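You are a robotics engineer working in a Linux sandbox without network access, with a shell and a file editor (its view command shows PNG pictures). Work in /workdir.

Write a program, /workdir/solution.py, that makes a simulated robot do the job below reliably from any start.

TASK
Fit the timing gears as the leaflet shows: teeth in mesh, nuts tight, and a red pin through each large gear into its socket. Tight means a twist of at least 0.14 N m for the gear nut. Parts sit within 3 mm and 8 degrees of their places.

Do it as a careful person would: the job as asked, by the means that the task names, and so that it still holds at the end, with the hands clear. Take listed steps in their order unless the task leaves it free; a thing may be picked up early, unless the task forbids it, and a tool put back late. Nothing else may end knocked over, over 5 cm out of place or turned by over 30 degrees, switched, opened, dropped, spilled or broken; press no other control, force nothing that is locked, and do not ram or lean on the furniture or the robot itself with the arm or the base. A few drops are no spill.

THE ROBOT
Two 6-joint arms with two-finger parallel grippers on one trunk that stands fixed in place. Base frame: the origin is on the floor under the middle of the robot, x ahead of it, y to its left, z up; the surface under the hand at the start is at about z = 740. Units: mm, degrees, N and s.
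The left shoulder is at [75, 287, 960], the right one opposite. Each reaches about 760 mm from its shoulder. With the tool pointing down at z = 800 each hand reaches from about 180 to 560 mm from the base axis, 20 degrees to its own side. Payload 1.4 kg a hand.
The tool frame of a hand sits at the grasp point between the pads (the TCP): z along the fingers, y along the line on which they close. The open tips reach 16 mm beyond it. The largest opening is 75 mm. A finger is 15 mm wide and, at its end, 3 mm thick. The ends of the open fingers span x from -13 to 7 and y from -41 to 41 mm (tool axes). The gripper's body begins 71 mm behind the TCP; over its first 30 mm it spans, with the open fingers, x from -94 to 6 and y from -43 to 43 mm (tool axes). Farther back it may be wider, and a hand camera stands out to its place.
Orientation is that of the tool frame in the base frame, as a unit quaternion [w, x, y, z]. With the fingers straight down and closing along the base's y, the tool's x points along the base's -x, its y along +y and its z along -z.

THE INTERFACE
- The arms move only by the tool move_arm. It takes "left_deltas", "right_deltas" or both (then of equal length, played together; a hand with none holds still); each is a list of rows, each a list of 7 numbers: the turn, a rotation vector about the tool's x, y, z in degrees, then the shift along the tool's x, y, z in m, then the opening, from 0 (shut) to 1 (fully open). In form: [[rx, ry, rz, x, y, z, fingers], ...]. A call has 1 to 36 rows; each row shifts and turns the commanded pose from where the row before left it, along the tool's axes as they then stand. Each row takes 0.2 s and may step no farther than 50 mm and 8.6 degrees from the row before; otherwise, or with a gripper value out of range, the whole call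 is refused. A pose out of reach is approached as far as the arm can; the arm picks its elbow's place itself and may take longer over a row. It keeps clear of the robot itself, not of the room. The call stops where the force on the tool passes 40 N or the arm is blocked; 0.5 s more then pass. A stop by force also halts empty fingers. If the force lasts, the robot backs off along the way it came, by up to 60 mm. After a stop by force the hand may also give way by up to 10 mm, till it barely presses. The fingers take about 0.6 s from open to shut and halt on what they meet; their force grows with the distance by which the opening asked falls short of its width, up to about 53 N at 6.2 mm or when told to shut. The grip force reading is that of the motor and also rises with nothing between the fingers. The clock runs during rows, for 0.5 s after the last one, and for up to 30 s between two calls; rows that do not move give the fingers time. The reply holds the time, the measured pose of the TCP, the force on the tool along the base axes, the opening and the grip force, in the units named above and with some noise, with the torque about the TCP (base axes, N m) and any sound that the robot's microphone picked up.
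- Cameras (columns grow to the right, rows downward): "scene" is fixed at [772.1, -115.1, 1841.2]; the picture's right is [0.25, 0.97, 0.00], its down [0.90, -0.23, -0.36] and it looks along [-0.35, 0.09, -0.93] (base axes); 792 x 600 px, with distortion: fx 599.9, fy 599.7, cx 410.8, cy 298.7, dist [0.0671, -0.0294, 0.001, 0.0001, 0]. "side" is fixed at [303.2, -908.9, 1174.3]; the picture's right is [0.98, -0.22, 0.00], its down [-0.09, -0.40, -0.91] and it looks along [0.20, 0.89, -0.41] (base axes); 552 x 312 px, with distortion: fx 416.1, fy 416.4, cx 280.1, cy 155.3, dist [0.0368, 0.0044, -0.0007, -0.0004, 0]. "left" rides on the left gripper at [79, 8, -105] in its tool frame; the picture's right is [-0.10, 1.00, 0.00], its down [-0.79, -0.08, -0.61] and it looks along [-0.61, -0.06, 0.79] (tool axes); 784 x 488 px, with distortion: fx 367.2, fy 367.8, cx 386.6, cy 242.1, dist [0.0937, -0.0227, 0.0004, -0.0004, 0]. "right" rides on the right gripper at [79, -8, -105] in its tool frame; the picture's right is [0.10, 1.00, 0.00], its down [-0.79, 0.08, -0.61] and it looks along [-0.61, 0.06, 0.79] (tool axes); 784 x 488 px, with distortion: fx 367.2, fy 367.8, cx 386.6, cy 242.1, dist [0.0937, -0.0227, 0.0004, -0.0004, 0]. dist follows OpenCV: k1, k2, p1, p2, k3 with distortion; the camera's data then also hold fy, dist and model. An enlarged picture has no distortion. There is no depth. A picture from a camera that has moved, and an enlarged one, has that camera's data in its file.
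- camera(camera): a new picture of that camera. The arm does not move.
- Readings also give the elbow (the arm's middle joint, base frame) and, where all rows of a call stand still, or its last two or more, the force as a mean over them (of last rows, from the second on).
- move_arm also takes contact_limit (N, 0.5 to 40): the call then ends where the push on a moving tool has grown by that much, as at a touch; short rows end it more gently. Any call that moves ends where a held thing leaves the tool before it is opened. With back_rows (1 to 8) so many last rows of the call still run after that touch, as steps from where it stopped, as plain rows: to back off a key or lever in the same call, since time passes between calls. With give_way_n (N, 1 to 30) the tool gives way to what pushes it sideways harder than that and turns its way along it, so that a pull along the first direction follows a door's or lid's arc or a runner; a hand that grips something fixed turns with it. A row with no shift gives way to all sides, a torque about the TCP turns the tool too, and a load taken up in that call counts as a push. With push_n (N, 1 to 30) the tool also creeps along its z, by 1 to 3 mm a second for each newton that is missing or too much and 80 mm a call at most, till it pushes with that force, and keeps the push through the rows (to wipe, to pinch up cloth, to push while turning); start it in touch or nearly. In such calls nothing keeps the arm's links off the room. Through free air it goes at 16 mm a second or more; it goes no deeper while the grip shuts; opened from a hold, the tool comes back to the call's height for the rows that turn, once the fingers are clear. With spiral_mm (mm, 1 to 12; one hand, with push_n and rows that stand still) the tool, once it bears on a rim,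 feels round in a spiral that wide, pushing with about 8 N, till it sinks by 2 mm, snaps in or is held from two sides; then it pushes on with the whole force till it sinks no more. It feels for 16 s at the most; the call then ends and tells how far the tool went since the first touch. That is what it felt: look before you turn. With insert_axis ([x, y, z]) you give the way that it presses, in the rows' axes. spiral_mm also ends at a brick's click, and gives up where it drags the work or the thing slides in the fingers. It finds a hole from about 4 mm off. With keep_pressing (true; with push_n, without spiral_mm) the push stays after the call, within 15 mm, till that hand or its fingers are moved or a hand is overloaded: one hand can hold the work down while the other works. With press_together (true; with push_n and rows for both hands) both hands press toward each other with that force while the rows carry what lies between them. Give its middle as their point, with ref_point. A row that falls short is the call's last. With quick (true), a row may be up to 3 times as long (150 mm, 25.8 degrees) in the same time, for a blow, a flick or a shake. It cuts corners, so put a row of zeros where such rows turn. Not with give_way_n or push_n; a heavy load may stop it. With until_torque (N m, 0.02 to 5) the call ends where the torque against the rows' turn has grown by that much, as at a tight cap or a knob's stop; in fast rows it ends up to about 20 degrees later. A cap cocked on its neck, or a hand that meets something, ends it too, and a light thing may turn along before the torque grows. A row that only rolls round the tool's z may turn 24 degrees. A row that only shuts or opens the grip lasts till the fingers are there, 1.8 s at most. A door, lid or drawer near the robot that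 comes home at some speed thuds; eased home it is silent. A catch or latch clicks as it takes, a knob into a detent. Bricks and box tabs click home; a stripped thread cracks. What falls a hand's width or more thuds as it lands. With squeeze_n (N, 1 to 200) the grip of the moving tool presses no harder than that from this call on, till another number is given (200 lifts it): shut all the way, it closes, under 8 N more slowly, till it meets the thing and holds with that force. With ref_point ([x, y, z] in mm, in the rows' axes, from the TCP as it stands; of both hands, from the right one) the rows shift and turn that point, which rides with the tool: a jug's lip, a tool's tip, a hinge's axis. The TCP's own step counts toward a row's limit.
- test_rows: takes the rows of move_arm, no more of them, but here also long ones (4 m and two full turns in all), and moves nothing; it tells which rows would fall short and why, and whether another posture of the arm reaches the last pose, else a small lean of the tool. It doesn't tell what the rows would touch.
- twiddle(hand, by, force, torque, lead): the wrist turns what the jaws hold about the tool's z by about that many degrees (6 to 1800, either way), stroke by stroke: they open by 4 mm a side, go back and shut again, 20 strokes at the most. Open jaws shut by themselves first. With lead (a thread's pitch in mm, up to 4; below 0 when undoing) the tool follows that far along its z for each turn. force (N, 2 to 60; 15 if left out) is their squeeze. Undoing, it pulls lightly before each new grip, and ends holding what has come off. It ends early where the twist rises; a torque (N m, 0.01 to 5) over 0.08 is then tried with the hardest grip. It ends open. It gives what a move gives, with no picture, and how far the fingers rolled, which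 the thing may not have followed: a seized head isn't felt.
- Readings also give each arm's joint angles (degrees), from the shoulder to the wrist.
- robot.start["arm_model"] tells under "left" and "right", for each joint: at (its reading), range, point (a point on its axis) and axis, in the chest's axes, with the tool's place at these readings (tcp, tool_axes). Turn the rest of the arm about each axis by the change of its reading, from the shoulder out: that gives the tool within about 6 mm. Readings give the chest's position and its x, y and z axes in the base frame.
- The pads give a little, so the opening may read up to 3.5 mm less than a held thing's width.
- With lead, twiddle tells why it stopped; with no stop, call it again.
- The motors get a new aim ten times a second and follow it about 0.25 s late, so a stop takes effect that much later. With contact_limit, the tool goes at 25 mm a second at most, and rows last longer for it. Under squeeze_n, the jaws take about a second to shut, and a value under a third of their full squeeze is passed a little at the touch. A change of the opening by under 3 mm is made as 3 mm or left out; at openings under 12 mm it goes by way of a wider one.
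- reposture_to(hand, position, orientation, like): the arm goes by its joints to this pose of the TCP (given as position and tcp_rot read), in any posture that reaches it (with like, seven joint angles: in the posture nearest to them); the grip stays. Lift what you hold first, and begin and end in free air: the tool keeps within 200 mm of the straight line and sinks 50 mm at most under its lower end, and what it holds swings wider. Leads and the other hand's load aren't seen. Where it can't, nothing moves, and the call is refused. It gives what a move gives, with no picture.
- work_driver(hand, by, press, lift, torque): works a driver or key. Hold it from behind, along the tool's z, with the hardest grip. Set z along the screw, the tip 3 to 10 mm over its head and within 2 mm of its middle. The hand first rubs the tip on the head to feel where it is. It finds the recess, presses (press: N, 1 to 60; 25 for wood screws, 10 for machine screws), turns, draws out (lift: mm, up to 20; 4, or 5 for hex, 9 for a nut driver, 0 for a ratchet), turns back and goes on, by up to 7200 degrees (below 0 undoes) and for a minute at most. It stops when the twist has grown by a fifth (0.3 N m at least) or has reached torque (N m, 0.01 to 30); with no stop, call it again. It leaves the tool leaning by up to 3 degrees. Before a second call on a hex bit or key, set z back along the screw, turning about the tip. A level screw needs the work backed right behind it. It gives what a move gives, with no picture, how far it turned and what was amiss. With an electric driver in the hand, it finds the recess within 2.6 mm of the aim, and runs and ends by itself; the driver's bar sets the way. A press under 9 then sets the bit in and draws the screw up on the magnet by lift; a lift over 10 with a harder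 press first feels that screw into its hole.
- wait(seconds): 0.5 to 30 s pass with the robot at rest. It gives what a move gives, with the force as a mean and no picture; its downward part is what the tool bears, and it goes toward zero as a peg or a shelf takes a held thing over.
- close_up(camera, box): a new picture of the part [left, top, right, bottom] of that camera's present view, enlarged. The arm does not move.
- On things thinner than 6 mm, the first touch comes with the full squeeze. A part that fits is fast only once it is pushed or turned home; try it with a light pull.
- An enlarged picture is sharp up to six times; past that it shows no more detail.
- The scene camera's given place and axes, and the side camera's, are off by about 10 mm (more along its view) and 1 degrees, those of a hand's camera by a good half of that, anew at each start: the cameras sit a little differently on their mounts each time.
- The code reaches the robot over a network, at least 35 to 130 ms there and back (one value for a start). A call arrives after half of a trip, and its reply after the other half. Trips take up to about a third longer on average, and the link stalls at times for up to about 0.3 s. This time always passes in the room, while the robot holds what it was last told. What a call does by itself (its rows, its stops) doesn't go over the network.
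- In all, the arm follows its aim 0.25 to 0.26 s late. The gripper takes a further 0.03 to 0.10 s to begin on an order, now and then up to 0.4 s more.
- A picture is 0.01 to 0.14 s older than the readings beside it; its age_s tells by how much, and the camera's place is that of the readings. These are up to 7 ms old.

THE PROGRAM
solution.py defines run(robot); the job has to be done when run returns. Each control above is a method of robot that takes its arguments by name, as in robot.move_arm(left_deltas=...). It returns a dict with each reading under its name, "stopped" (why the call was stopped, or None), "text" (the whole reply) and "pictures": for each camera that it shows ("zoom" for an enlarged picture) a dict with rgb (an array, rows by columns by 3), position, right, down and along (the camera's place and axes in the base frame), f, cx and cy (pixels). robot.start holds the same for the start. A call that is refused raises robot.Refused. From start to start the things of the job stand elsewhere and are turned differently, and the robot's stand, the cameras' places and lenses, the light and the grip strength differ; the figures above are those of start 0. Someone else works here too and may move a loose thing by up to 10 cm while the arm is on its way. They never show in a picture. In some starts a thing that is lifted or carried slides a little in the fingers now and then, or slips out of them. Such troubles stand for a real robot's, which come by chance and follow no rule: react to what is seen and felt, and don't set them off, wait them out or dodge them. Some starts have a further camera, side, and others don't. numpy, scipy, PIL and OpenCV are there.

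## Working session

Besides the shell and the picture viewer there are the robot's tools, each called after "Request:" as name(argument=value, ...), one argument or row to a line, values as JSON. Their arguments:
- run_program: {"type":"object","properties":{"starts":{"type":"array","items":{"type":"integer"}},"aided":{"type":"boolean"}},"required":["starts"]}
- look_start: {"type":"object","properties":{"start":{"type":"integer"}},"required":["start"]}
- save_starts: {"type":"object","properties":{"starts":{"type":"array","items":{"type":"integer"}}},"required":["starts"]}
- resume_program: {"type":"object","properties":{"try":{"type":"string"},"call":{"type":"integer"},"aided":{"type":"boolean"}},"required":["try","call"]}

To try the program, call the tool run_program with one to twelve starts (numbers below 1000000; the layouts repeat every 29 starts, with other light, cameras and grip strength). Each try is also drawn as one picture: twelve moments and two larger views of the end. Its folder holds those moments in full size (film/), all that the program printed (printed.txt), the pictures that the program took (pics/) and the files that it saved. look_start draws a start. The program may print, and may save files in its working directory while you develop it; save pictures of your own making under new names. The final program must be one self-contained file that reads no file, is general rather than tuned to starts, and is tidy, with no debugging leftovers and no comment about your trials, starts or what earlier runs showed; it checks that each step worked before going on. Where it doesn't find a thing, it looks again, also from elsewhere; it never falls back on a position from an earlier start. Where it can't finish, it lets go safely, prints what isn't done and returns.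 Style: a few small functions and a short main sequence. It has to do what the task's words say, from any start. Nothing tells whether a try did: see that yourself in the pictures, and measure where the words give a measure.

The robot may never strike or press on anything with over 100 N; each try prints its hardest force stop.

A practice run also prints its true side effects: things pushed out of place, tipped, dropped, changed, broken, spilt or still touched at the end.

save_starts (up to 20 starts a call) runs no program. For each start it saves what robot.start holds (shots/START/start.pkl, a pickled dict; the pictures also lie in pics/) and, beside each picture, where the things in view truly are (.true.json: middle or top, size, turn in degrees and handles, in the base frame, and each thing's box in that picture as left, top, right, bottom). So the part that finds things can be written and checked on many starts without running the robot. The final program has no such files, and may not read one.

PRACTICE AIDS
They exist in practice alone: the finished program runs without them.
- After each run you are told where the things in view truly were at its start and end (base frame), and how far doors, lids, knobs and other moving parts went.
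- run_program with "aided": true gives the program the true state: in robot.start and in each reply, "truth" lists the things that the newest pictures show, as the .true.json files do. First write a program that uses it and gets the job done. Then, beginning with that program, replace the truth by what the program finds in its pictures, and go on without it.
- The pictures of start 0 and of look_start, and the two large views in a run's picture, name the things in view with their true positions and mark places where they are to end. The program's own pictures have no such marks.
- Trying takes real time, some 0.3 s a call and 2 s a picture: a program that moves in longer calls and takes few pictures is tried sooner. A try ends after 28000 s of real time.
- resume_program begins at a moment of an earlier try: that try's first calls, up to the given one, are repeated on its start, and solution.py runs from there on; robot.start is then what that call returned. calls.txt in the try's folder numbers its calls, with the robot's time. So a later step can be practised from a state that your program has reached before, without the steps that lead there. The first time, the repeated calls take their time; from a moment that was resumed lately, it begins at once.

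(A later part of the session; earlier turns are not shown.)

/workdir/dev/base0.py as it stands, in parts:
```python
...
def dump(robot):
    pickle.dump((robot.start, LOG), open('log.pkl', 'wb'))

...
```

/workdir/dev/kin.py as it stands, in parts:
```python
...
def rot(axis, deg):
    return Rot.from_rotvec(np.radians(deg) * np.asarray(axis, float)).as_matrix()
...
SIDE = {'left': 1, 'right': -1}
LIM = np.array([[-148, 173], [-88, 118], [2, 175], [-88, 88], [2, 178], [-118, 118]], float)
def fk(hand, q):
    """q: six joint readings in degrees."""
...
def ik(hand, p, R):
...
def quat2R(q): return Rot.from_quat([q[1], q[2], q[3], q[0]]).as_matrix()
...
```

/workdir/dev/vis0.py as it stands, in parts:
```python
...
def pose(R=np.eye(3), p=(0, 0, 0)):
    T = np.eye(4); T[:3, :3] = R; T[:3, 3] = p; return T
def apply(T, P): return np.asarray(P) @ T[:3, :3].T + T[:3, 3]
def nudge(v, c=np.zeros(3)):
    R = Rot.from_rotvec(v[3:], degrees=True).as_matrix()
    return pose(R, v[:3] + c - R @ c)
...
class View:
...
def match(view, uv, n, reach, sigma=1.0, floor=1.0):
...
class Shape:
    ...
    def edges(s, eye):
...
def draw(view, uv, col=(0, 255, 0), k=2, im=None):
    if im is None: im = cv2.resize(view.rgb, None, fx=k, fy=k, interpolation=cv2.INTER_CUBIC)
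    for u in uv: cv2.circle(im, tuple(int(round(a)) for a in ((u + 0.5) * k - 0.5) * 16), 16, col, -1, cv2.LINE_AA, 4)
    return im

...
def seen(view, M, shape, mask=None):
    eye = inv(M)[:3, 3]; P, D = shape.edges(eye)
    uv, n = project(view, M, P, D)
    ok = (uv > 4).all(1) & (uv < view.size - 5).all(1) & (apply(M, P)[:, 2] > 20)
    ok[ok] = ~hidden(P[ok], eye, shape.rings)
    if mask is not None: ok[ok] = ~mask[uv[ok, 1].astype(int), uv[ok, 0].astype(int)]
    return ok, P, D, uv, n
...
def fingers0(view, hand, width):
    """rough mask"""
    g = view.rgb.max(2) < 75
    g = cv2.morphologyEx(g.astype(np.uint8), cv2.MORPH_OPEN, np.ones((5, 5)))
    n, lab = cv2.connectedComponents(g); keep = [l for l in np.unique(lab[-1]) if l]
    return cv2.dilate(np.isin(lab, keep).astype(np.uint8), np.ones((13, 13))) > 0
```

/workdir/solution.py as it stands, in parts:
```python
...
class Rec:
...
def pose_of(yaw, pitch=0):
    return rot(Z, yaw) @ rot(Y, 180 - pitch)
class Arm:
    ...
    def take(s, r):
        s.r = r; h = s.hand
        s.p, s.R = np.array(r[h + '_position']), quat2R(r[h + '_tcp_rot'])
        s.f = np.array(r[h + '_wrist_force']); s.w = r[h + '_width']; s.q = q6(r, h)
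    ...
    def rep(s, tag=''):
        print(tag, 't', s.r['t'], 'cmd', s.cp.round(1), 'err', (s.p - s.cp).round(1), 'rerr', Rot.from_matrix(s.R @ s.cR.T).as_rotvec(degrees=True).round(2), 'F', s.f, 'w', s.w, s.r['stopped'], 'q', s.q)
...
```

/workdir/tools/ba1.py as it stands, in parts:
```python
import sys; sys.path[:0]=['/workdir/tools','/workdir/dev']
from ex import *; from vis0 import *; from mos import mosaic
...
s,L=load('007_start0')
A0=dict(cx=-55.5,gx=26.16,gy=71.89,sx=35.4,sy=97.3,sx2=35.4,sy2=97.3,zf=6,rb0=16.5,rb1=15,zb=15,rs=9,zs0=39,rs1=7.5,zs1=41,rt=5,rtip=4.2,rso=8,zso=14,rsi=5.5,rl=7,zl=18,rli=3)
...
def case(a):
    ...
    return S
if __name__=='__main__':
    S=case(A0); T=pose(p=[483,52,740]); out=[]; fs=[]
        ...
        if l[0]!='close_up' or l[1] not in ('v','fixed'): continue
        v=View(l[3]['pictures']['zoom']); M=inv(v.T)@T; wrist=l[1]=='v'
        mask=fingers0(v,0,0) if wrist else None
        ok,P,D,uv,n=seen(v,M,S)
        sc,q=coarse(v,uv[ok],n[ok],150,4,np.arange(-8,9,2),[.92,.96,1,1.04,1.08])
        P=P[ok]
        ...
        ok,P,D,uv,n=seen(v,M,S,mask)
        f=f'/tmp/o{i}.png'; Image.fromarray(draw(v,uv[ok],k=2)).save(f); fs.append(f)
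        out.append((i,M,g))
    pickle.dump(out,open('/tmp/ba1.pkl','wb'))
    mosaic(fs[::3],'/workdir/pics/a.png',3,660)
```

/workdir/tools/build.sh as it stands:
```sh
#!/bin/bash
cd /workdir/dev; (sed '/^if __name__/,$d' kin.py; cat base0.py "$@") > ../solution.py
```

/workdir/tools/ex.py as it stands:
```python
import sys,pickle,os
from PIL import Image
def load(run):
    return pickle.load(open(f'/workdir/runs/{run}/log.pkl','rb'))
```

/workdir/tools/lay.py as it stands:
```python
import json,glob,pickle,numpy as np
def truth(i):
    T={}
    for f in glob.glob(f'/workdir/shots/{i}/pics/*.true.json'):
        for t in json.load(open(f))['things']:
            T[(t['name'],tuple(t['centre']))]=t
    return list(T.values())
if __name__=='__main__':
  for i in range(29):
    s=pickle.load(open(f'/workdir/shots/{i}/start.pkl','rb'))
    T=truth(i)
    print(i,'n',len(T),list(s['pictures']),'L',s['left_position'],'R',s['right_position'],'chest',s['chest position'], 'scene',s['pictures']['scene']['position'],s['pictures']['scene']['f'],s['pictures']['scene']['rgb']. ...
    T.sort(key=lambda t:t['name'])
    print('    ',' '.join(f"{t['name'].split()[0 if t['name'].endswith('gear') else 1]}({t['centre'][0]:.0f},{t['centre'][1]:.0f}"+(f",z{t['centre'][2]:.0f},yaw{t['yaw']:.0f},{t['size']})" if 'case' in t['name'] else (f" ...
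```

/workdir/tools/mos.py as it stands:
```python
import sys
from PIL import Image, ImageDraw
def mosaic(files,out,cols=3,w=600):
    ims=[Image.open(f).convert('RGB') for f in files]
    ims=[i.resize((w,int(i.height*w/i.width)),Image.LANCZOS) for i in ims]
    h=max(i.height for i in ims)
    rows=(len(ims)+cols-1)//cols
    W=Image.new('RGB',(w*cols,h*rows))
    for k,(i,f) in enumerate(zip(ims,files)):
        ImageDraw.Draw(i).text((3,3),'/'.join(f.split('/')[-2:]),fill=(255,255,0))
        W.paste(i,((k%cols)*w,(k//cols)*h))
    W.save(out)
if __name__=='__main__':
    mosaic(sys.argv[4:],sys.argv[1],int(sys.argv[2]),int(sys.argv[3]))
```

View /workdir/pics/a.png

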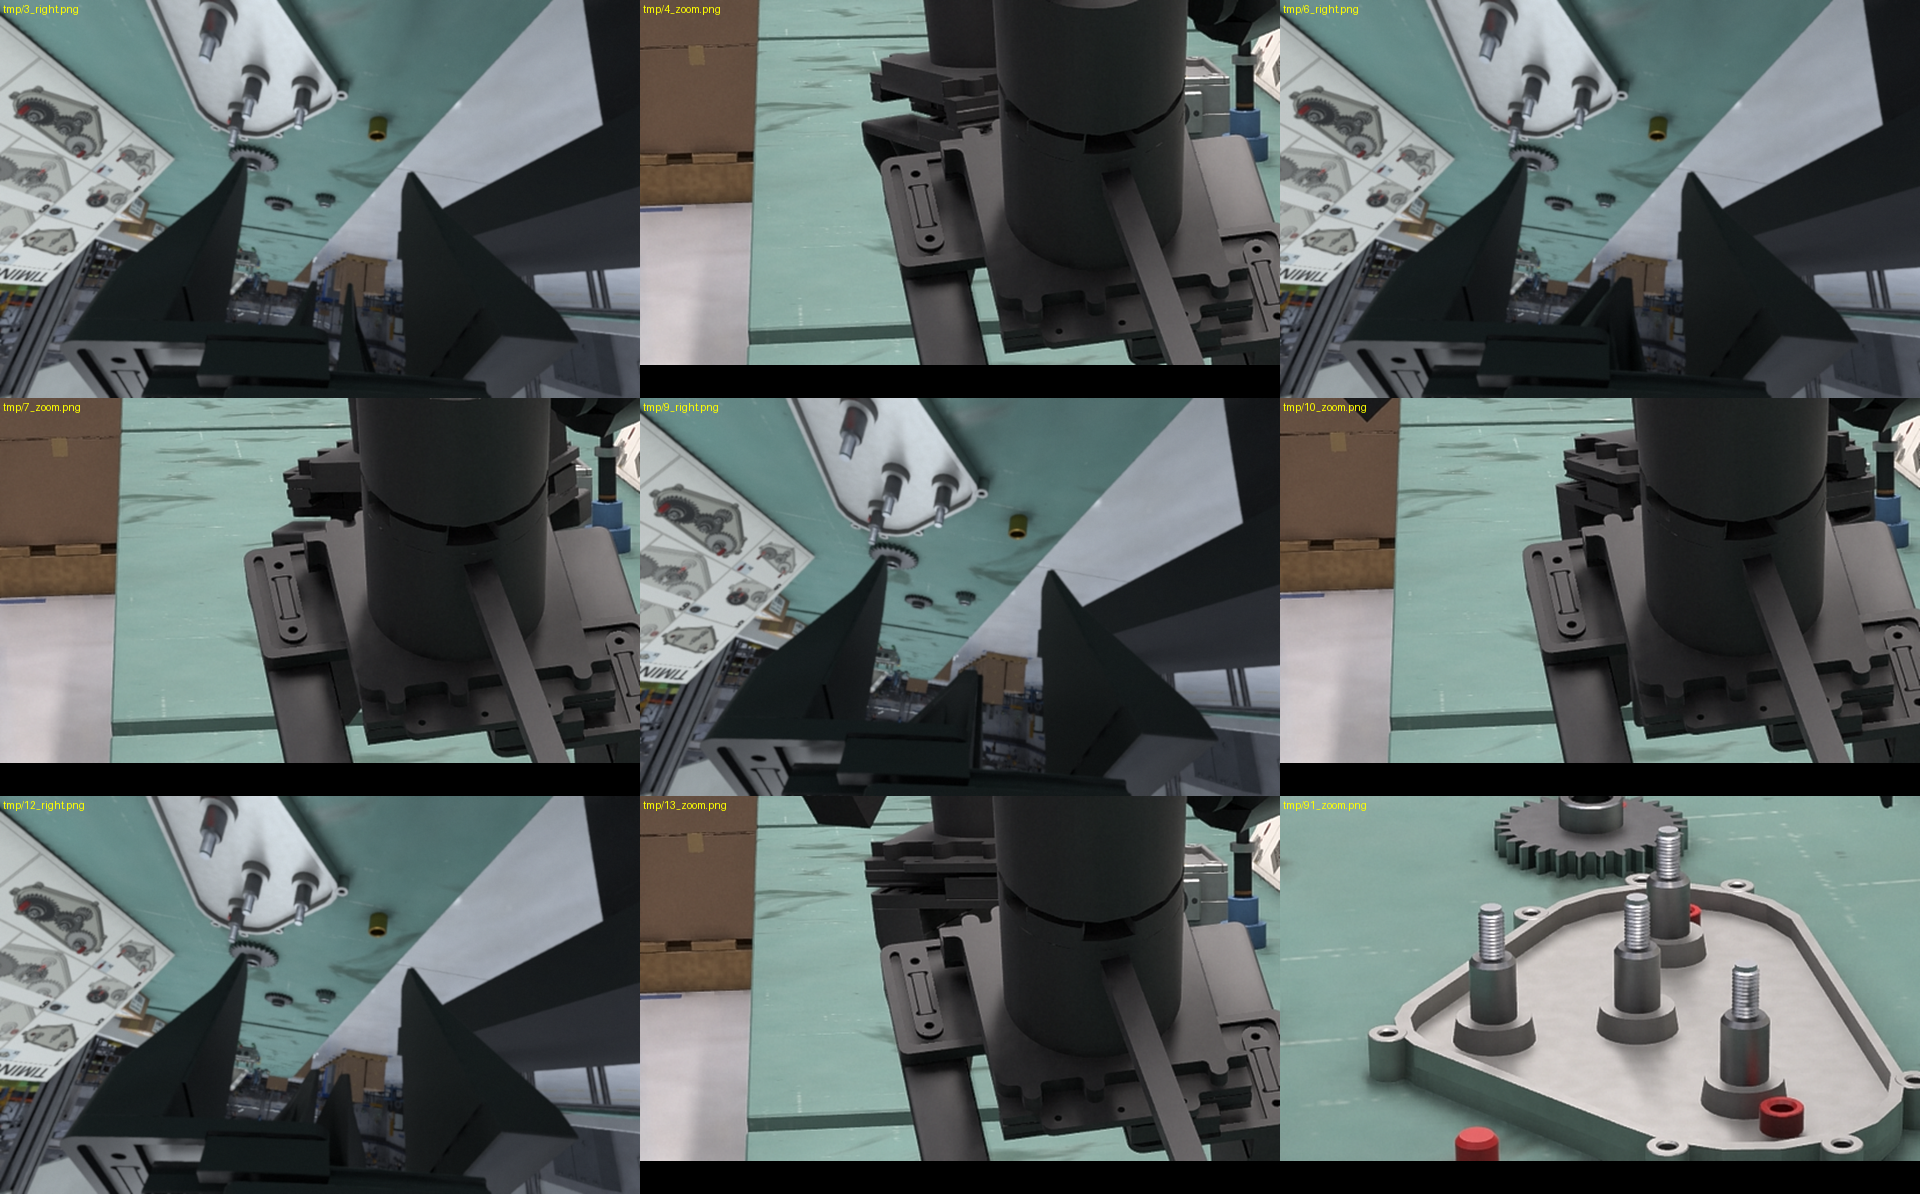

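```bash
cd /workdir; sed -i 's/        sc,q=coarse(v,uv\[ok\]/        if ok.sum()<100: continue\n        sc,q=coarse(v,uv[ok]/' tools/ba1.py; python3 tools/ba1.py | tail -2
cat > tools/ba2.py <<'EOF'
import sys; sys.path[:0]=['/workdir/tools','/workdir/dev']
from ex import *; from vis0 import *; from mos import mosaic
def bundle(make,A,items,reaches,fixed=(),psig=3.0):
    """items: list of [view,M,mask]"""
    keys=[k for k in A if k not in fixed]; A=dict(A)
    for reach in reaches:
        S=make(A); Ss=[make({**A,k:A[k]+0.01}) for k in keys]
        H=np.eye(len(keys))/psig**2; g=np.zeros(len(keys)); st=[]
        for it in items:
            v,M,mask=it[:3]
            ok,P,D,uv,n=seen(v,M,S,mask); eye=inv(M)[:3,3]
            P,uv,n=P[ok],uv[ok],n[ok]
            d,w=match(v,uv,n,reach,1.0 if reach<5 else 1.6)
            W=w/(1+(d/(0.4*reach))**2)
            Jp=(jac(v,M,P,P.mean(0))*n[...,None]).sum(1)
            Js=np.stack([((v.pix(apply(M,s.edges(eye)[0][ok]))-uv)*n).sum(1)/0.01 for s in Ss],1)
            Hpp=Jp.T@(Jp*W[:,None])+np.diag([.01]*3+[.1]*3); Hps=Jp.T@(Js*W[:,None]); gp=Jp.T@(W*d)
            K=inv(Hpp); H+=Js.T@(Js*W[:,None])-Hps.T@K@Hps; g+=Js.T@(W*d)-Hps.T@K@gp
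            st.append((K,Hps,gp,P.mean(0),np.mean((abs(d)<0.7)&(w>0))))
        x=np.linalg.solve(H,g)
        for k,dx in zip(keys,x): A[k]+=dx
        for it,(K,Hps,gp,c,_) in zip(items,st): it[1]=it[1]@nudge(K@(gp-Hps@x),c)
    print('inliers',np.round([s[-1] for s in st],2))
    return A
if __name__=='__main__':
    from ba1 import *
    items=[]
    for i,M,g in pickle.load(open('/tmp/ba1.pkl','rb')):
        v=View(L[i][3]['pictures']['zoom']); items.append([v,M,fingers0(v,0,0) if L[i][1]=='v' else None,i])
    A=bundle(case,A0,items,[8]*4+[6]*4+[4]*5+[3]*4+[2]*4,fixed=('gy',))
    print({k:round(float(x),2) for k,x in A.items()})
    pickle.dump((A,[(it[3],it[1]) for it in items]),open('/tmp/ba2.pkl','wb'))
    fs=[]
    for v,M,mask,i in items:
        ok,P,D,uv,n=seen(v,M,case(A),mask)
        f=f'/tmp/o{i}.png'; Image.fromarray(draw(v,uv[ok],k=2)).save(f); fs.append(f)
    mosaic([fs[1],fs[7],fs[-2],fs[-1]],'/workdir/pics/a.png',2,1000)
EOF
python3 tools/ba2.py
```

```text
90 scene 0.53 0.41 [508.9  22.9 725.6] [-0.74 -0.61  0.1 ]
91 side 0.27 0.32 [491.   59.3 728.3] [ 0.33  0.6  -0.35]
inliers [0.86 0.79 0.83 0.84 0.81 0.81 0.77 0.79 0.82 0.82 0.83 0.83 0.79 0.84
 0.75 0.75 0.74 0.4  0.76 0.31 0.29 0.74 0.71 0.74 0.71]
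{'cx': -55.65, 'gx': 26.15, 'gy': 71.89, 'sx': 36.9, 'sy': 96.53, 'sx2': 34.06, 'sy2': 97.58, 'zf': 8.15, 'rb0': 15.9, 'rb1': 14.42, 'zb': 17.61, 'rs': 8.88, 'zs0': 40.16, 'rs1': 7.47, 'zs1': 42.09, 'rt': 4.89, 'rtip': 3.95, 'rso': 7.81, 'zso': 16.26, 'rsi': 4.12, 'rl': 7.0, 'zl': 17.09, 'rli': 3.12, 'lx0': -96.97, 'ly0': -6.84, 'lx1': -25.72, 'ly1': 105.24, 'lx2': 26.98, 'ly2': 134.68, 'lx3': 65.86, 'ly3': 120.46, 'lx4': 87.0, 'ly4': -84.87, 'lx5': 47.64, 'ly5': -130.92, 'lx6': -12.06, 'ly6': -120.89}
```

View /workdir/pics/a.png

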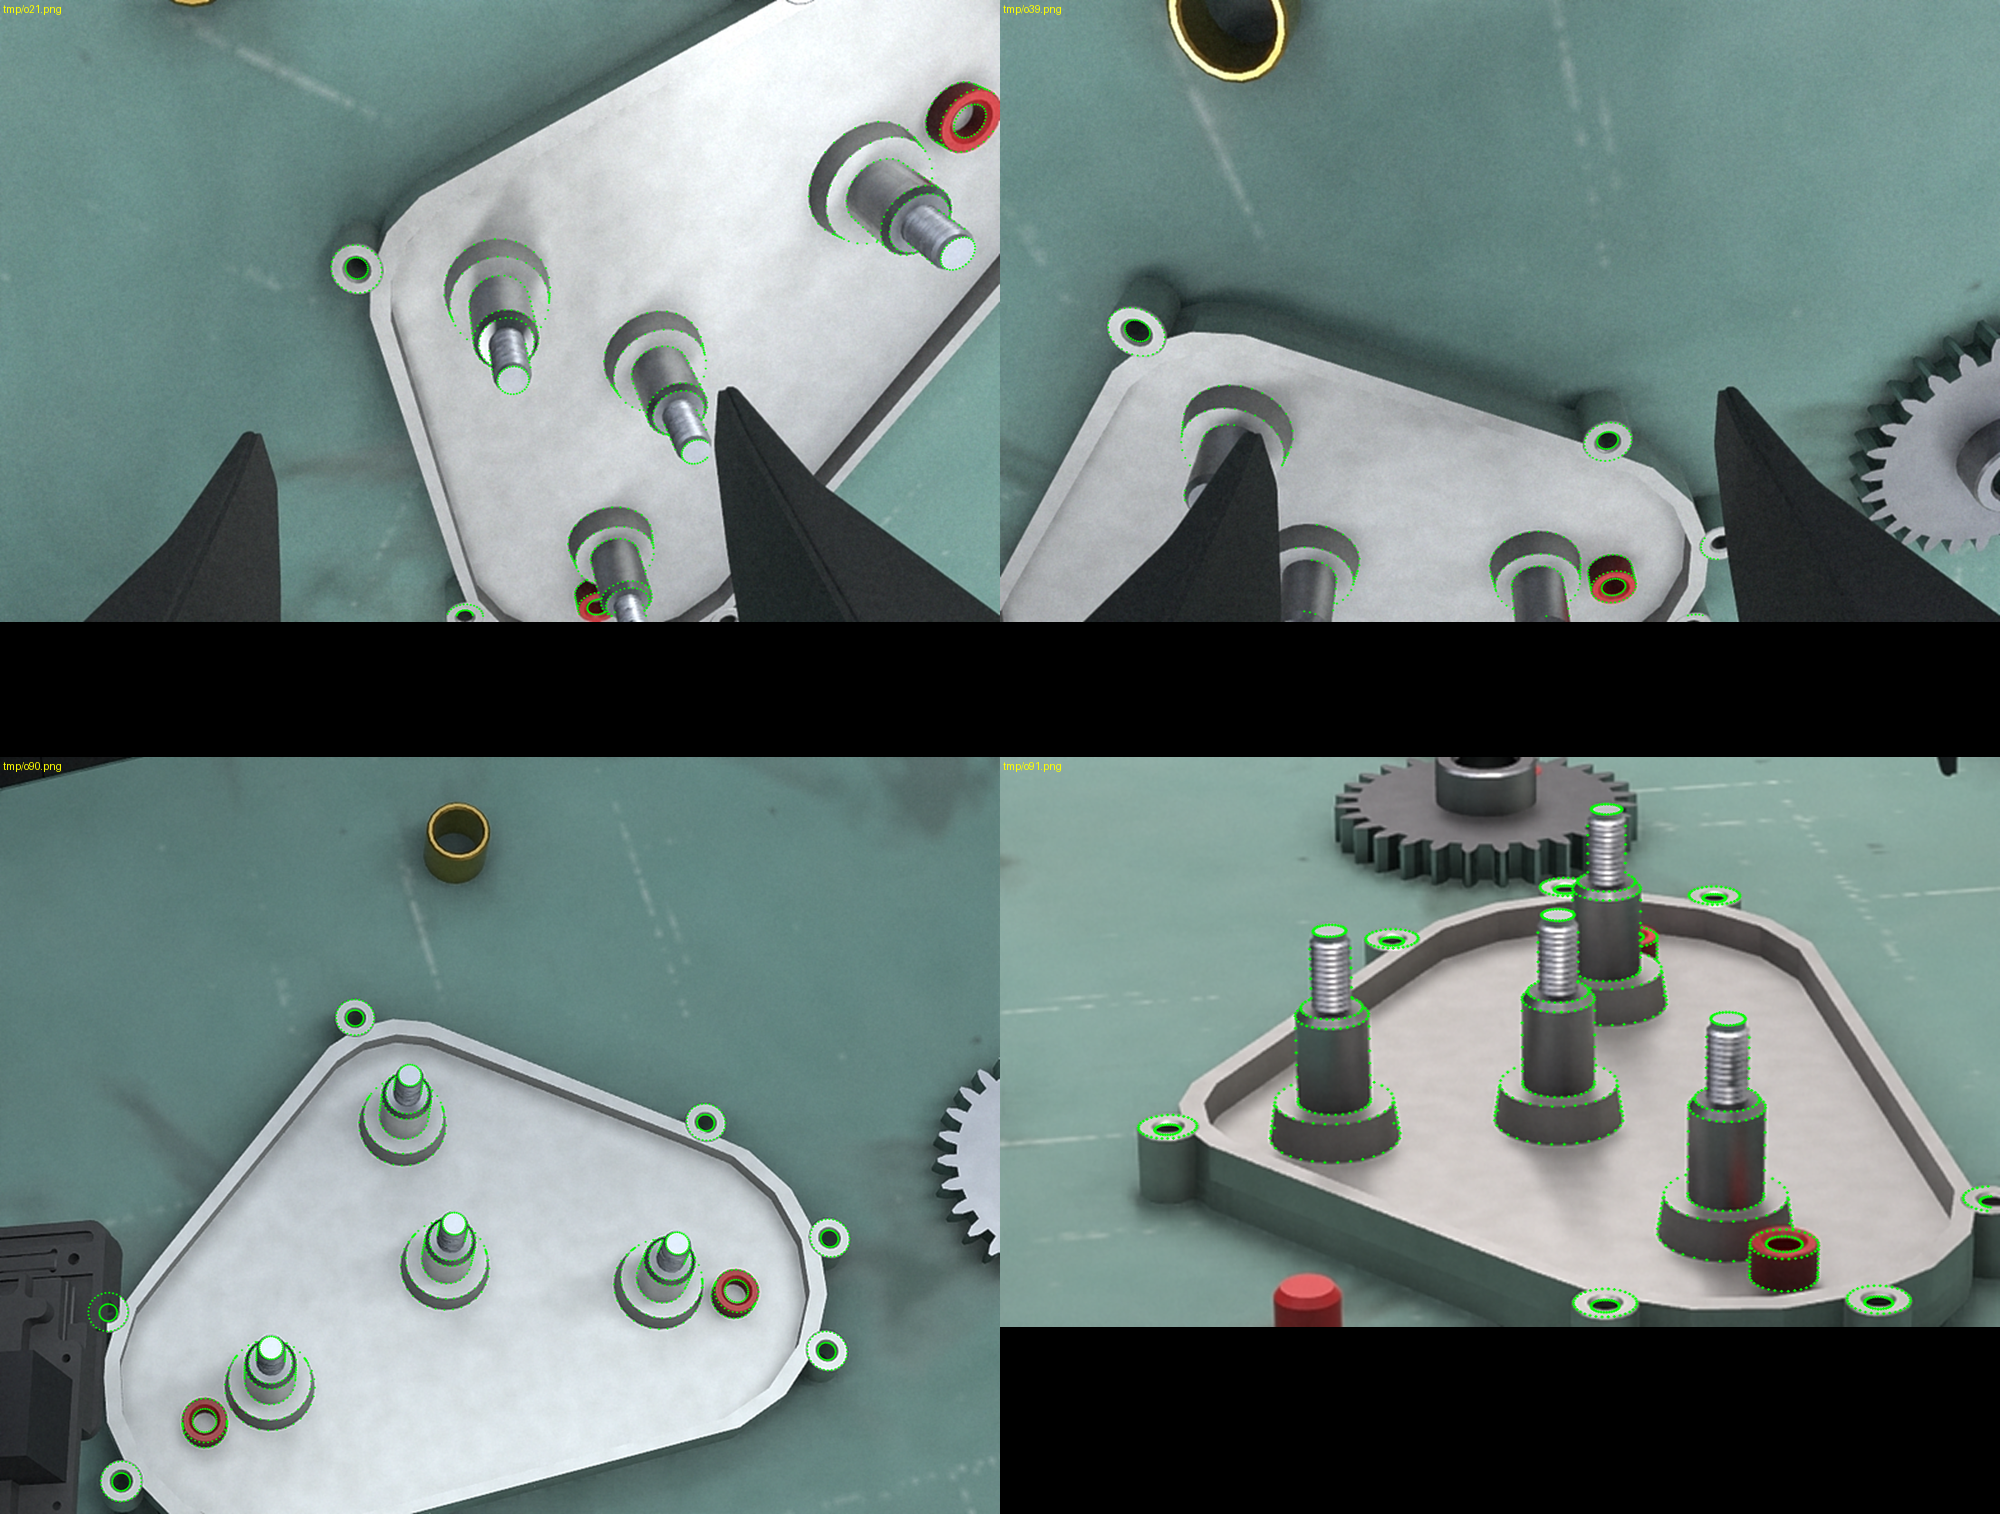

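```bash
cd /workdir; cat > tools/cal1.py <<'EOF'
import sys; sys.path[:0]=['/workdir/tools','/workdir/dev']
from ex import *; from vis0 import *; from kin import *
from scipy.optimize import least_squares
np.set_printoptions(suppress=True,linewidth=200,precision=2)
s,L=load('007_start0')
A,Ms=pickle.load(open('/tmp/ba2.pkl','rb'))
CAM={}
for h in SIDE:
    v=View(s['pictures'][h]); CAM[h]=inv(pose(quat2R(s[h+'_tcp_rot']),s[h+'_position']))@v.T
def frames(hand,q):
    sg=-SIDE[hand]; p,R,pts=fk(hand,q); R1=rot(Z,sg*q[0]); Rp=R1@rot(Y,q[1]+q[2]+q[3])
    axes=[sg*Z,R1@Y,R1@Y,R1@Y,sg*Rp@X,sg*R[:,2]]
    org=[pts[0]-R1@[20,0,0],pts[0],pts[1],pts[2],pts[3],pts[3]]
    return p,R,org,axes
def torques(hand,q):
    p,R,org,ax=frames(hand,q)
    ms=[(1,1.47,(org[1]+org[2])/2),(2,0.98,(org[2]+org[3])/2),(3,0.47,org[4]),(4,0.4,org[4]+R[:,2]*20),(5,0.7,org[4]+R[:,2]*80)]
    return np.array([sum(np.cross(c-org[j],[0,0,-9.81*m])@ax[j] for k,m,c in ms if k>=j)/1000 for j in range(6)])
for hand in SIDE:
    D=[]
    for i,M in Ms:
        if L[i][2]['camera']!=hand or i in (70,76,79): continue
        v=View(L[i][3]['pictures']['zoom']); M=M.copy(); M[:3,3]+=M[:3,:3]@[0,0,62]; M[:3,3]*=1.005; M[:3,3]-=M[:3,:3]@[0,0,62]
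        Tt=v.T@inv(CAM[hand]); q=ik(hand,Tt[:3,3],Tt[:3,:3]); D.append((q,M,i))
    def model(x,q):
        p,R,_=fk(hand,q+x[:6]+x[6:12]*torques(hand,q))
        return pose(R,p)@CAM[hand]@nudge(x[12:18])
    def res(x):
        T=pose(p=[480+x[18],50+x[19],740]); out=[]
        for q,M,i in D:
            Ct=T@inv(M)@inv(CAM[hand]); Cm=model(x,q)@inv(CAM[hand])
            out+=[*(Ct[:3,3]-Cm[:3,3]),*(3*Rot.from_matrix(Ct[:3,:3]@Cm[:3,:3].T).as_rotvec(degrees=True))]
        return np.r_[out,x/np.r_[[3]*6,[2]*6,[5]*3,[.5]*3,3,3]*0.3]
    r=least_squares(res,np.zeros(20)); print(hand,r.x)
    for (q,M,i),e in zip(D,r.fun[:6*len(D)].reshape(-1,6)): print(i,q,torques(hand,q),e[:3],e[3:]/3)
EOF
python3 tools/cal1.py
```

```text
left [ 0.73 -1.9   0.92 -1.91  2.46  2.4  -0.    0.08  0.04  0.31  2.55 -0.   -1.91  0.48  0.87 -0.71  0.75  0.55  4.92  3.06]
18 [31.33 42.05 67.59 70.03 90.   20.33] [ 0.   10.78  5.08  0.01  0.   -0.  ] [-0.66 -0.35  0.07] [ 0.   -0.04 -0.1 ]
21 [ 35.87  42.33  67.93  69.59  90.1  -25.06] [ 0.   10.8   5.07  0.   -0.   -0.  ] [ 0.38  0.44 -0.27] [0.01 0.02 0.19]
24 [27.98 36.36 77.67 65.81 89.92 66.1 ] [ 0.   10.06  5.02  0.    0.    0.  ] [-0.51  0.08 -0.16] [ 0.03  0.03 -0.14]
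27 [ 27.57  29.84  88.15  62.05  89.92 106.  ] [ 0.    9.17  4.94 -0.    0.    0.  ] [-0.01  0.54  0.17] [ 0.03  0.03 -0.05]
30 [ 38.12  38.49  74.29  66.99  90.12 -52.54] [ 0.   10.34  5.04  0.01 -0.   -0.  ] [-0.11 -0.13 -0.07] [0.03 0.04 0.2 ]
33 [29.29 30.67 93.62 36.62 95.81 16.47] [ 0.    9.69  5.35  0.58 -0.06  0.  ] [-0.44 -0.8   0.05] [-0.03  0.05 -0.12]
36 [ 29.5   22.32 116.09   2.86 101.45  14.33] [ 0.    8.52  5.29  1.1  -0.1   0.  ] [0.27 0.6  0.15] [-0.11  0.07  0.2 ]
39 [25.23 31.58 91.5  56.13 90.24 14.05] [ 0.    9.29  4.84  0.02 -0.   -0.  ] [ 0.63 -0.46 -0.11] [ 0.01 -0.02 -0.09]
42 [36.49 48.76 62.6  68.01 90.    5.58] [ 0.   11.47  5.07  0.02 -0.   -0.  ] [ 0.71  0.76 -0.03] [-0.02 -0.05  0.16]
45 [32.48 27.7  77.54 74.15 90.01 20.66] [ 0.    9.07  5.11  0.02 -0.    0.  ] [ 0.1  -0.52 -0.03] [ 0.03 -0.01 -0.15]
48 [31.45 41.75 67.83 70.04 90.02 20.1 ] [ 0.   10.75  5.08  0.01 -0.   -0.  ] [-0.33 -0.46  0.16] [-0.   -0.02 -0.11]
51 [24.21 29.28 97.44 45.85 96.23 41.89] [ 0.    9.08  4.92  0.23 -0.07  0.  ] [ 0.23 -0.   -0.24] [ 0.02  0.05 -0.13]
54 [33.77 34.51 90.35 30.02 86.97 -6.64] [ 0.   10.33  5.51  0.75  0.03  0.  ] [0.28 0.78 0.39] [-0.1   0.04  0.22]
57 [31.53 41.43 68.5  69.31 90.07 19.59] [ 0.   10.72  5.09  0.02 -0.   -0.  ] [-0.58 -0.49 -0.1 ] [-0.02 -0.05 -0.14]
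right [ 1.5  -1.06  1.89 -2.72  2.63 -1.68  0.    0.05 -0.22  0.36  0.79  0.   -4.95 -2.58  0.75 -0.06 -0.11 -0.01  3.82 -0.6 ]
61 [ 43.5   60.68  34.86  80.21  87.21 -35.86] [ 0.   12.59  5.18  0.13  0.03 -0.  ] [ 0.56 -0.3   0.12] [ 0.09  0.12 -0.24]
64 [40.96 69.05 20.45 87.95 88.92  6.64] [ 0.   12.96  5.02  0.08  0.01  0.  ] [-0.27  0.62 -0.17] [0.06 0.07 0.09]
67 [37.85 59.04 39.88 78.15 88.93 43.45] [ 0.   12.47  5.17  0.09  0.01 -0.  ] [ 0.23 -0.44 -0.07] [-0.11  0.01  0.03]
73 [ 42.33  50.36  62.39  48.21  69.98 -49.01] [ 0.   12.15  5.6   0.56  0.2   0.  ] [-0.38  0.33  0.08] [-0.02 -0.22  0.1 ]
82 [ 45.99  40.42  81.42  47.88  77.71 -57.79] [ 0.   10.67  5.16  0.31  0.13  0.  ] [ 0.39 -0.04  0.01] [-0.07  0.1  -0.21]
85 [ 38.49  58.6   47.61  57.97  82.39 -15.86] [ 0.   12.84  5.57  0.48  0.08 -0.  ] [-0.57 -0.16  0.05] [ 0.02 -0.09  0.16]
```

```bash
cd /workdir
cat > dev/e3.py <<'EOF'
def jmove(A, q, grip=None, still=0, **kw):
    q0 = ik(A.hand, A.cp, A.cR); p1, R1, _ = fk(A.hand, q)
    n = int(max(1, np.ceil(np.abs(q - q0).sum() / 14), np.ceil(np.linalg.norm(p1 - A.cp) / 30), np.ceil(np.linalg.norm(Rot.from_matrix(A.cR.T @ R1).as_rotvec(degrees=True)) / 7)))
    rows = []
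    for k in range(1, n + 1):
        p, R, _ = fk(A.hand, q0 + (q - q0) * k / n); rows += A.rows(p, R, grip)
    rows += [[0, 0, 0, 0, 0, 0, rows[-1][6]]] * still
    for i in range(0, len(rows), 36):
        A.take(A.robot.move_arm(**{A.hand + '_deltas': rows[i:i + 36]}, **kw))
def pmove(A, p, yaw, pit, **k):
    q = ik(A.hand, np.array(p, float), pose_of(yaw, pit))
    if q is None or (q < LIM[:, 0] + 1).any() or (q > LIM[:, 1] - 1).any(): print('skip', p, yaw, pit); return False
    jmove(A, q, **k); return True
def zoom_at(robot, cam, name, P, half):
    d = np.asarray(P) - cam['position']; z = d @ cam['along']
    u = cam['cx'] + cam['f'] * (d @ cam['right']) / z; v = cam['cy'] + cam['f'] * (d @ cam['down']) / z
    h = half * cam['f'] / z; H, W = cam['rgb'].shape[:2]
    return robot.close_up(camera=name, box=[float(max(0,u - h * W / H)), float(max(0,v - h)), float(min(W,u + h * W / H)), float(min(H,v + h))])
def run(robot):
    robot = Rec(robot)
    np.set_printoptions(suppress=True, precision=2, linewidth=200)
    try:
        L = Arm(robot, 'left'); Rr = Arm(robot, 'right')
        side = robot.start['pictures']['side']
        for yaw, g in [(0, 0), (-12, 0.4), (-57, 0.4), (-102, 0.4), (78, 0.4), (78, 0)]:
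            pmove(Rr, [330, -480, 830], yaw, 0, grip=g, still=4); Rr.rep()
            robot.tag = 'f%d' % yaw
            zoom_at(robot, side, 'side', Rr.p + [0, 0, 50], 90)
            zoom_at(robot, side, 'side', Rr.p + [0, 0, 0], 30)
        robot.tag = 'j'
        pmove(L, [480, 100, 860], -25, 20, still=2)
        q0 = ik('left', L.cp, L.cR)
        for j in range(6):
            q = q0.copy()
            for d in [0.2] * 5 + [-0.2] * 8 + [1.5, -1.5, 0.6]:
                q[j] += d; jmove(L, q); print('J', j, round(d, 1), 'cmd', q - q0, 'meas', ik('left', L.p, L.R) - q0, L.q - q0)
        # part views
        for A, parts in [(L, [(501, 278), (344, 425), (454, 524), (323, 100)]), (Rr, [(591, -187), (407, -268), (396, -121), (465, -222)])]:
            for x, y in parts:
                az = np.degrees(np.arctan2(y - 300 * SIDE[A.hand], x - 60))
                pmove(A, [x, y, 900], az, 20, grip=1)
                for dyaw, pit, h, back in [(0, 15, 835, 60), (50, 5, 835, 50), (-40, 30, 830, 90)]:
                    a = np.radians(az + dyaw)
                    if pmove(A, [x - back * np.cos(a), y - back * np.sin(a), h], az + dyaw, pit, still=1):
                        robot.tag = 'p%d,%d' % (x, y)
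                        c = robot.camera(camera=A.hand)['pictures'][A.hand]
                        zoom_at(robot, c, A.hand, [x, y, 758], 55)
                pmove(A, [x, y, 900], az, 20)
            pmove(A, [250, 450 * SIDE[A.hand], 950], 30 * SIDE[A.hand], 10)
        robot.tag = 'scene'
        robot.camera(camera='scene')
        for P in [(475, 52), (400, 420), (560, -300), (400, -250), (420, 200)]:
            zoom_at(robot, robot.start['pictures']['scene'], 'scene', [*P, 750], 190)
    finally:
        dump(robot)
EOF
tools/build.sh e3.py
```

```text
(no output)
```

Request:
run_program(
  starts=[0],
)

```text
start 0: the program ran to its end; ended at 234 s after 208 calls; force stops 0; side effects: none; picture: runs/008_start0/film.png
truly, at the start (base frame, mm): idler bush middle [323.0, 100.0, 752.0], turned 169.0 degrees; idler gear middle [454.0, 524.0, 752.0], turned 163.0 degrees; gear washer middle [465.0, -166.0, 754.0], turned -90.0 degrees; crank gear middle [344.0, 425.0, 752.0], turned -1.0 degrees; gear washer middle [465.0, -222.0, 754.0], turned -90.0 degrees; cam gear middle [501.0, 278.0, 752.0], turned 61.0 degrees; gear washer middle [465.0, -278.0, 754.0], turned -90.0 degrees; pump gear middle [591.0, -187.0, 752.0], turned -115.0 degrees; gear washer middle [465.0, -334.0, 754.0], turned -90.0 degrees; timing pin middle [699.0, -402.0, 766.0], turned -101.0 degrees; timing pin middle [396.0, -121.0, 766.0], turned 157.0 degrees; gear nut middle [359.0, -167.0, 746.0], turned 82.0 degrees; gear nut middle [407.0, -268.0, 746.0], turned 20.0 degrees; gear nut middle [703.0, -186.0, 746.0], turned 102.0 degrees; gear nut middle [425.0, -386.0, 746.0], turned 141.0 degrees; timing case middle [475.0, 52.0, 771.0], turned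 -90.0 degrees
truly, at the end (base frame, mm): idler bush middle [323.0, 100.0, 752.0], turned 169.0 degrees; idler gear middle [454.0, 524.0, 752.0], turned 163.0 degrees; gear washer middle [465.0, -166.0, 754.0], turned -90.0 degrees; crank gear middle [344.0, 425.0, 752.0], turned -1.0 degrees; gear washer middle [465.0, -222.0, 754.0], turned -90.0 degrees; cam gear middle [501.0, 278.0, 752.0], turned 61.0 degrees; gear washer middle [465.0, -278.0, 754.0], turned -90.0 degrees; pump gear middle [591.0, -187.0, 752.0], turned -115.0 degrees; gear washer middle [465.0, -334.0, 754.0], turned -90.0 degrees; timing pin middle [699.0, -402.0, 766.0], turned -101.0 degrees; timing pin middle [396.0, -121.0, 766.0], turned 157.0 degrees; gear nut middle [359.0, -167.0, 746.0], turned 82.0 degrees; gear nut middle [407.0, -268.0, 746.0], turned 20.0 degrees; gear nut middle [703.0, -186.0, 746.0], turned 102.0 degrees; gear nut middle [425.0, -386.0, 746.0], turned 141.0 degrees
0.   0.   0.   0.  -0.6  0. ] meas [ 0.02  0.13  0.05 -0.06 -0.29  0.11] [ 0.02  0.1   0.1  -0.2  -0.26  0.15]
J 4 1.5 cmd [0.  0.  0.  0.  0.9 0. ] meas [ 0.03  0.14  0.01 -0.29  0.71  0.03] [ 0.02  0.1   0.1  -0.4   0.74  0.05]
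J 4 -1.5 cmd [ 0.   0.   0.   0.  -0.6  0. ] meas [-0.02  0.1   0.03 -0.01 -0.3   0.07] [ 0.02  0.1  -0.    0.   -0.36  0.05]
J 4 0.6 cmd [ 0.  0.  0.  0. -0.  0.] meas [-0.23  0.12 -0.01  0.   -0.36 -0.02] [-0.18  0.2  -0.1   0.   -0.26  0.05]
J 5 0.2 cmd [0.  0.  0.  0.  0.  0.2] meas [-0.07  0.11 -0.06  0.07 -0.32  0.02] [-0.08  0.1  -0.    0.   -0.26  0.15]
J 5 0.2 cmd [0.  0.  0.  0.  0.  0.4] meas [-0.06  0.13 -0.07  0.07 -0.15  0.33] [-0.08  0.1  -0.    0.   -0.16  0.35]
J 5 0.2 cmd [0.  0.  0.  0.  0.  0.6] meas [-0.06  0.13 -0.07  0.07 -0.15  0.33] [-0.08  0.1  -0.    0.   -0.16  0.35]
J 5 0.2 cmd [0.  0.  0.  0.  0.  0.8] meas [-0.03  0.17 -0.25  0.22 -0.06  0.83] [ 0.02  0.2  -0.3   0.2  -0.16  0.75]
J 5 0.2 cmd [0. 0. 0. 0. 0. 1.] meas [-0.02  0.15 -0.28  0.23 -0.18  0.75] [ 0.02  0.1  -0.2   0.2  -0.16  0.75]
J 5 -0.2 cmd [0.  0.  0.  0.  0.  0.8] meas [-0.02  0.15 -0.29  0.25 -0.18  0.75] [ 0.02  0.1  -0.2   0.2  -0.16  0.75]
J 5 -0.2 cmd [0.  0.  0.  0.  0.  0.6] meas [-0.02  0.15 -0.29  0.25 -0.18  0.75] [ 0.02  0.1  -0.2   0.2  -0.16  0.75]
J 5 -0.2 cmd [0.  0.  0.  0.  0.  0.4] meas [-0.06  0.07 -0.13  0.04 -0.28  0.73] [-0.08  0.1  -0.2   0.1  -0.16  0.75]
J 5 -0.2 cmd [0.  0.  0.  0.  0.  0.2] meas [ 0.02  0.12 -0.21  0.11 -0.1   0.41] [ 0.02  0.1  -0.2   0.1   0.04  0.45]
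J 5 -0.2 cmd [ 0.  0.  0.  0.  0. -0.] meas [ 0.06  0.14 -0.26  0.16  0.04  0.54] [ 0.02  0.1  -0.2   0.1  -0.06  0.45]
J 5 -0.2 cmd [ 0.   0.   0.   0.   0.  -0.2] meas [ 0.09  0.07 -0.03  0.01  0.04  0.46] [ 0.12  0.1  -0.1   0.   -0.06  0.45]
J 5 -0.2 cmd [ 0.   0.   0.   0.   0.  -0.4] meas [-0.03  0.16 -0.13  0.03 -0.05  0.12] [-0.08  0.1  -0.1   0.   -0.06  0.05]
J 5 -0.2 cmd [ 0.   0.   0.   0.   0.  -0.6] meas [ 0.05  0.19 -0.17  0.08  0.14 -0.19] [ 0.02  0.1  -0.1   0.1   0.14 -0.15]
J 5 1.5 cmd [0.  0.  0.  0.  0.  0.9] meas [-0.01  0.16 -0.14  0.03  0.06  0.72] [ 0.02  0.1  -0.1   0.    0.04  0.75]
J 5 -1.5 cmd [ 0.   0.   0.   0.   0.  -0.6] meas [-0.07  0.14 -0.13  0.12  0.21 -0.33] [-0.08  0.1  -0.1   0.1   0.14 -0.35]
J 5 0.6 cmd [ 0.  0.  0.  0.  0. -0.] meas [-0.06  0.09 -0.09  0.07 -0.01 -0.28] [ 0.02  0.1  -0.1   0.1   0.04 -0.25]
skip [np.float64(567.5369591358942), np.float64(-231.1529807986879), 835] 62.01367472091847 5
```

```bash
cd /workdir; python3 - <<'EOF'
import sys; sys.path[:0]=['/workdir/tools','/workdir/dev']
from ex import *; from kin import *; from mos import mosaic
np.set_printoptions(suppress=True,linewidth=220,precision=2)
s,L=load('008_start0')
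J=[l for l in L if l[1]=='j'][1:97]
q0=ik('left',np.array([480,100,860.]),rot(Z,-25)@rot(Y,160))
Q=np.array([ik('left',np.array(l[3]['left_position']),quat2R(l[3]['left_tcp_rot'])) for l in J])-q0
print('cmd',np.cumsum([0.2]*5+[-0.2]*8+[1.5,-1.5,0.6]))
for j in range(6): print(j,Q[16*j:16*j+16,j])
print('J1 all',Q[:,0]); print('J2 all',Q[:,1]);print('J3 all',Q[:,2])
fs=[]
for i,l in enumerate(L):
    if l[1].startswith('f') and l[3]['pictures']:
        f=f'/tmp/{i}.png'; Image.fromarray(l[3]['pictures']['zoom']['rgb']).save(f); fs.append(f)
mosaic([fs[k] for k in (2,3,4,6,7,8,9,10,11)],'/workdir/pics/a.png',3,552)
EOF
```

```text
cmd [ 0.2  0.4  0.6  0.8  1.   0.8  0.6  0.4  0.2  0.  -0.2 -0.4 -0.6  0.9 -0.6  0. ]
0 [ 0.24  0.36  0.44  0.72  0.89  0.82  0.63  0.56  0.32  0.13 -0.03 -0.12 -0.37  0.58 -0.41 -0.15]
1 [ 0.09 -0.01 -0.03  0.61  0.6   0.55  0.61  0.45  0.51  0.39  0.27  0.21 -0.1   0.51  0.27  0.29]
2 [ 0.13  0.18  0.33  0.32  1.17  1.16  0.66  0.68  0.14 -0.   -0.42 -0.34 -1.    0.78 -0.43  0.05]
3 [ 0.62  0.68  0.66  0.43  1.21  1.22  0.67  0.66  0.4   0.32 -0.16 -0.19 -0.21  0.74 -0.79 -0.25]
4 [ 0.02  0.33  0.34  0.34  0.65  0.67  0.69  0.67  0.27  0.3   0.09 -0.03 -0.29  0.71 -0.3  -0.36]
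5 [ 0.02  0.33  0.33  0.83  0.75  0.75  0.75  0.73  0.41  0.54  0.46  0.12 -0.19  0.72 -0.33 -0.28]
J1 all [ 0.24  0.36  0.44  0.72  0.89  0.82  0.63  0.56  0.32  0.13 -0.03 -0.12 -0.37  0.58 -0.41 -0.15 -0.23 -0.13 -0.13 -0.14 -0.14 -0.14 -0.17 -0.11 -0.15 -0.13 -0.07 -0.13 -0.06 -0.18 -0.04 -0.05 -0.04 -0.02  0.01 -0.05
 -0.03 -0.07  0.01 -0.04 -0.05 -0.02 -0.01 -0.05 -0.05 -0.01 -0.09 -0.04 -0.09 -0.09 -0.11 -0.04 -0.09 -0.13 -0.07  0.02 -0.13 -0.16  0.01  0.02  0.01  0.03 -0.06  0.01 -0.09 -0.16 -0.11 -0.12 -0.08 -0.08  0.03 -0.
 -0.22 -0.05 -0.02  0.    0.02  0.03 -0.02 -0.23 -0.07 -0.06 -0.06 -0.03 -0.02 -0.02 -0.02 -0.06  0.02  0.06  0.09 -0.03  0.05 -0.01 -0.07 -0.06]
J2 all [ 0.02  0.03 -0.01 -0.06  0.06  0.09 -0.03 -0.04 -0.06 -0.07 -0.05  0.05  0.04  0.   -0.11  0.06  0.09 -0.01 -0.03  0.61  0.6   0.55  0.61  0.45  0.51  0.39  0.27  0.21 -0.1   0.51  0.27  0.29  0.2   0.24  0.29  0.24
  0.16  0.18  0.26  0.07  0.26  0.18  0.3   0.24  0.33  0.21  0.25  0.08  0.19  0.17  0.24  0.12  0.28  0.19  0.13  0.13  0.21  0.24  0.12  0.14  0.21  0.22  0.07  0.1   0.13  0.07  0.1   0.12  0.07  0.07  0.08  0.12
  0.17  0.07  0.02  0.09  0.13  0.14  0.1   0.12  0.11  0.13  0.13  0.17  0.15  0.15  0.15  0.07  0.12  0.14  0.07  0.16  0.19  0.16  0.14  0.09]
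J3 all [-0.34 -0.03  0.05  0.12 -0.05 -0.06  0.09  0.1   0.15  0.19  0.2   0.02  0.05  0.13  0.28 -0.04  0.15  0.41  0.44  0.16  0.18  0.28  0.17  0.58  0.41  0.15 -0.01  0.04 -0.14 -0.16 -0.1   0.    0.13  0.18  0.33  0.32
  1.17  1.16  0.66  0.68  0.14 -0.   -0.42 -0.34 -1.    0.78 -0.43  0.05 -0.27 -0.31 -0.23  0.02 -0.23 -0.41 -0.24 -0.22 -0.28 -0.23 -0.    0.01 -0.15 -0.06  0.31  0.35  0.19  0.22 -0.05 -0.08 -0.01  0.02 -0.04 -0.03
 -0.09  0.02  0.29  0.18  0.05  0.01  0.03 -0.01 -0.06 -0.07 -0.07 -0.25 -0.28 -0.29 -0.29 -0.13 -0.21 -0.26 -0.03 -0.13 -0.17 -0.14 -0.13 -0.09]
```

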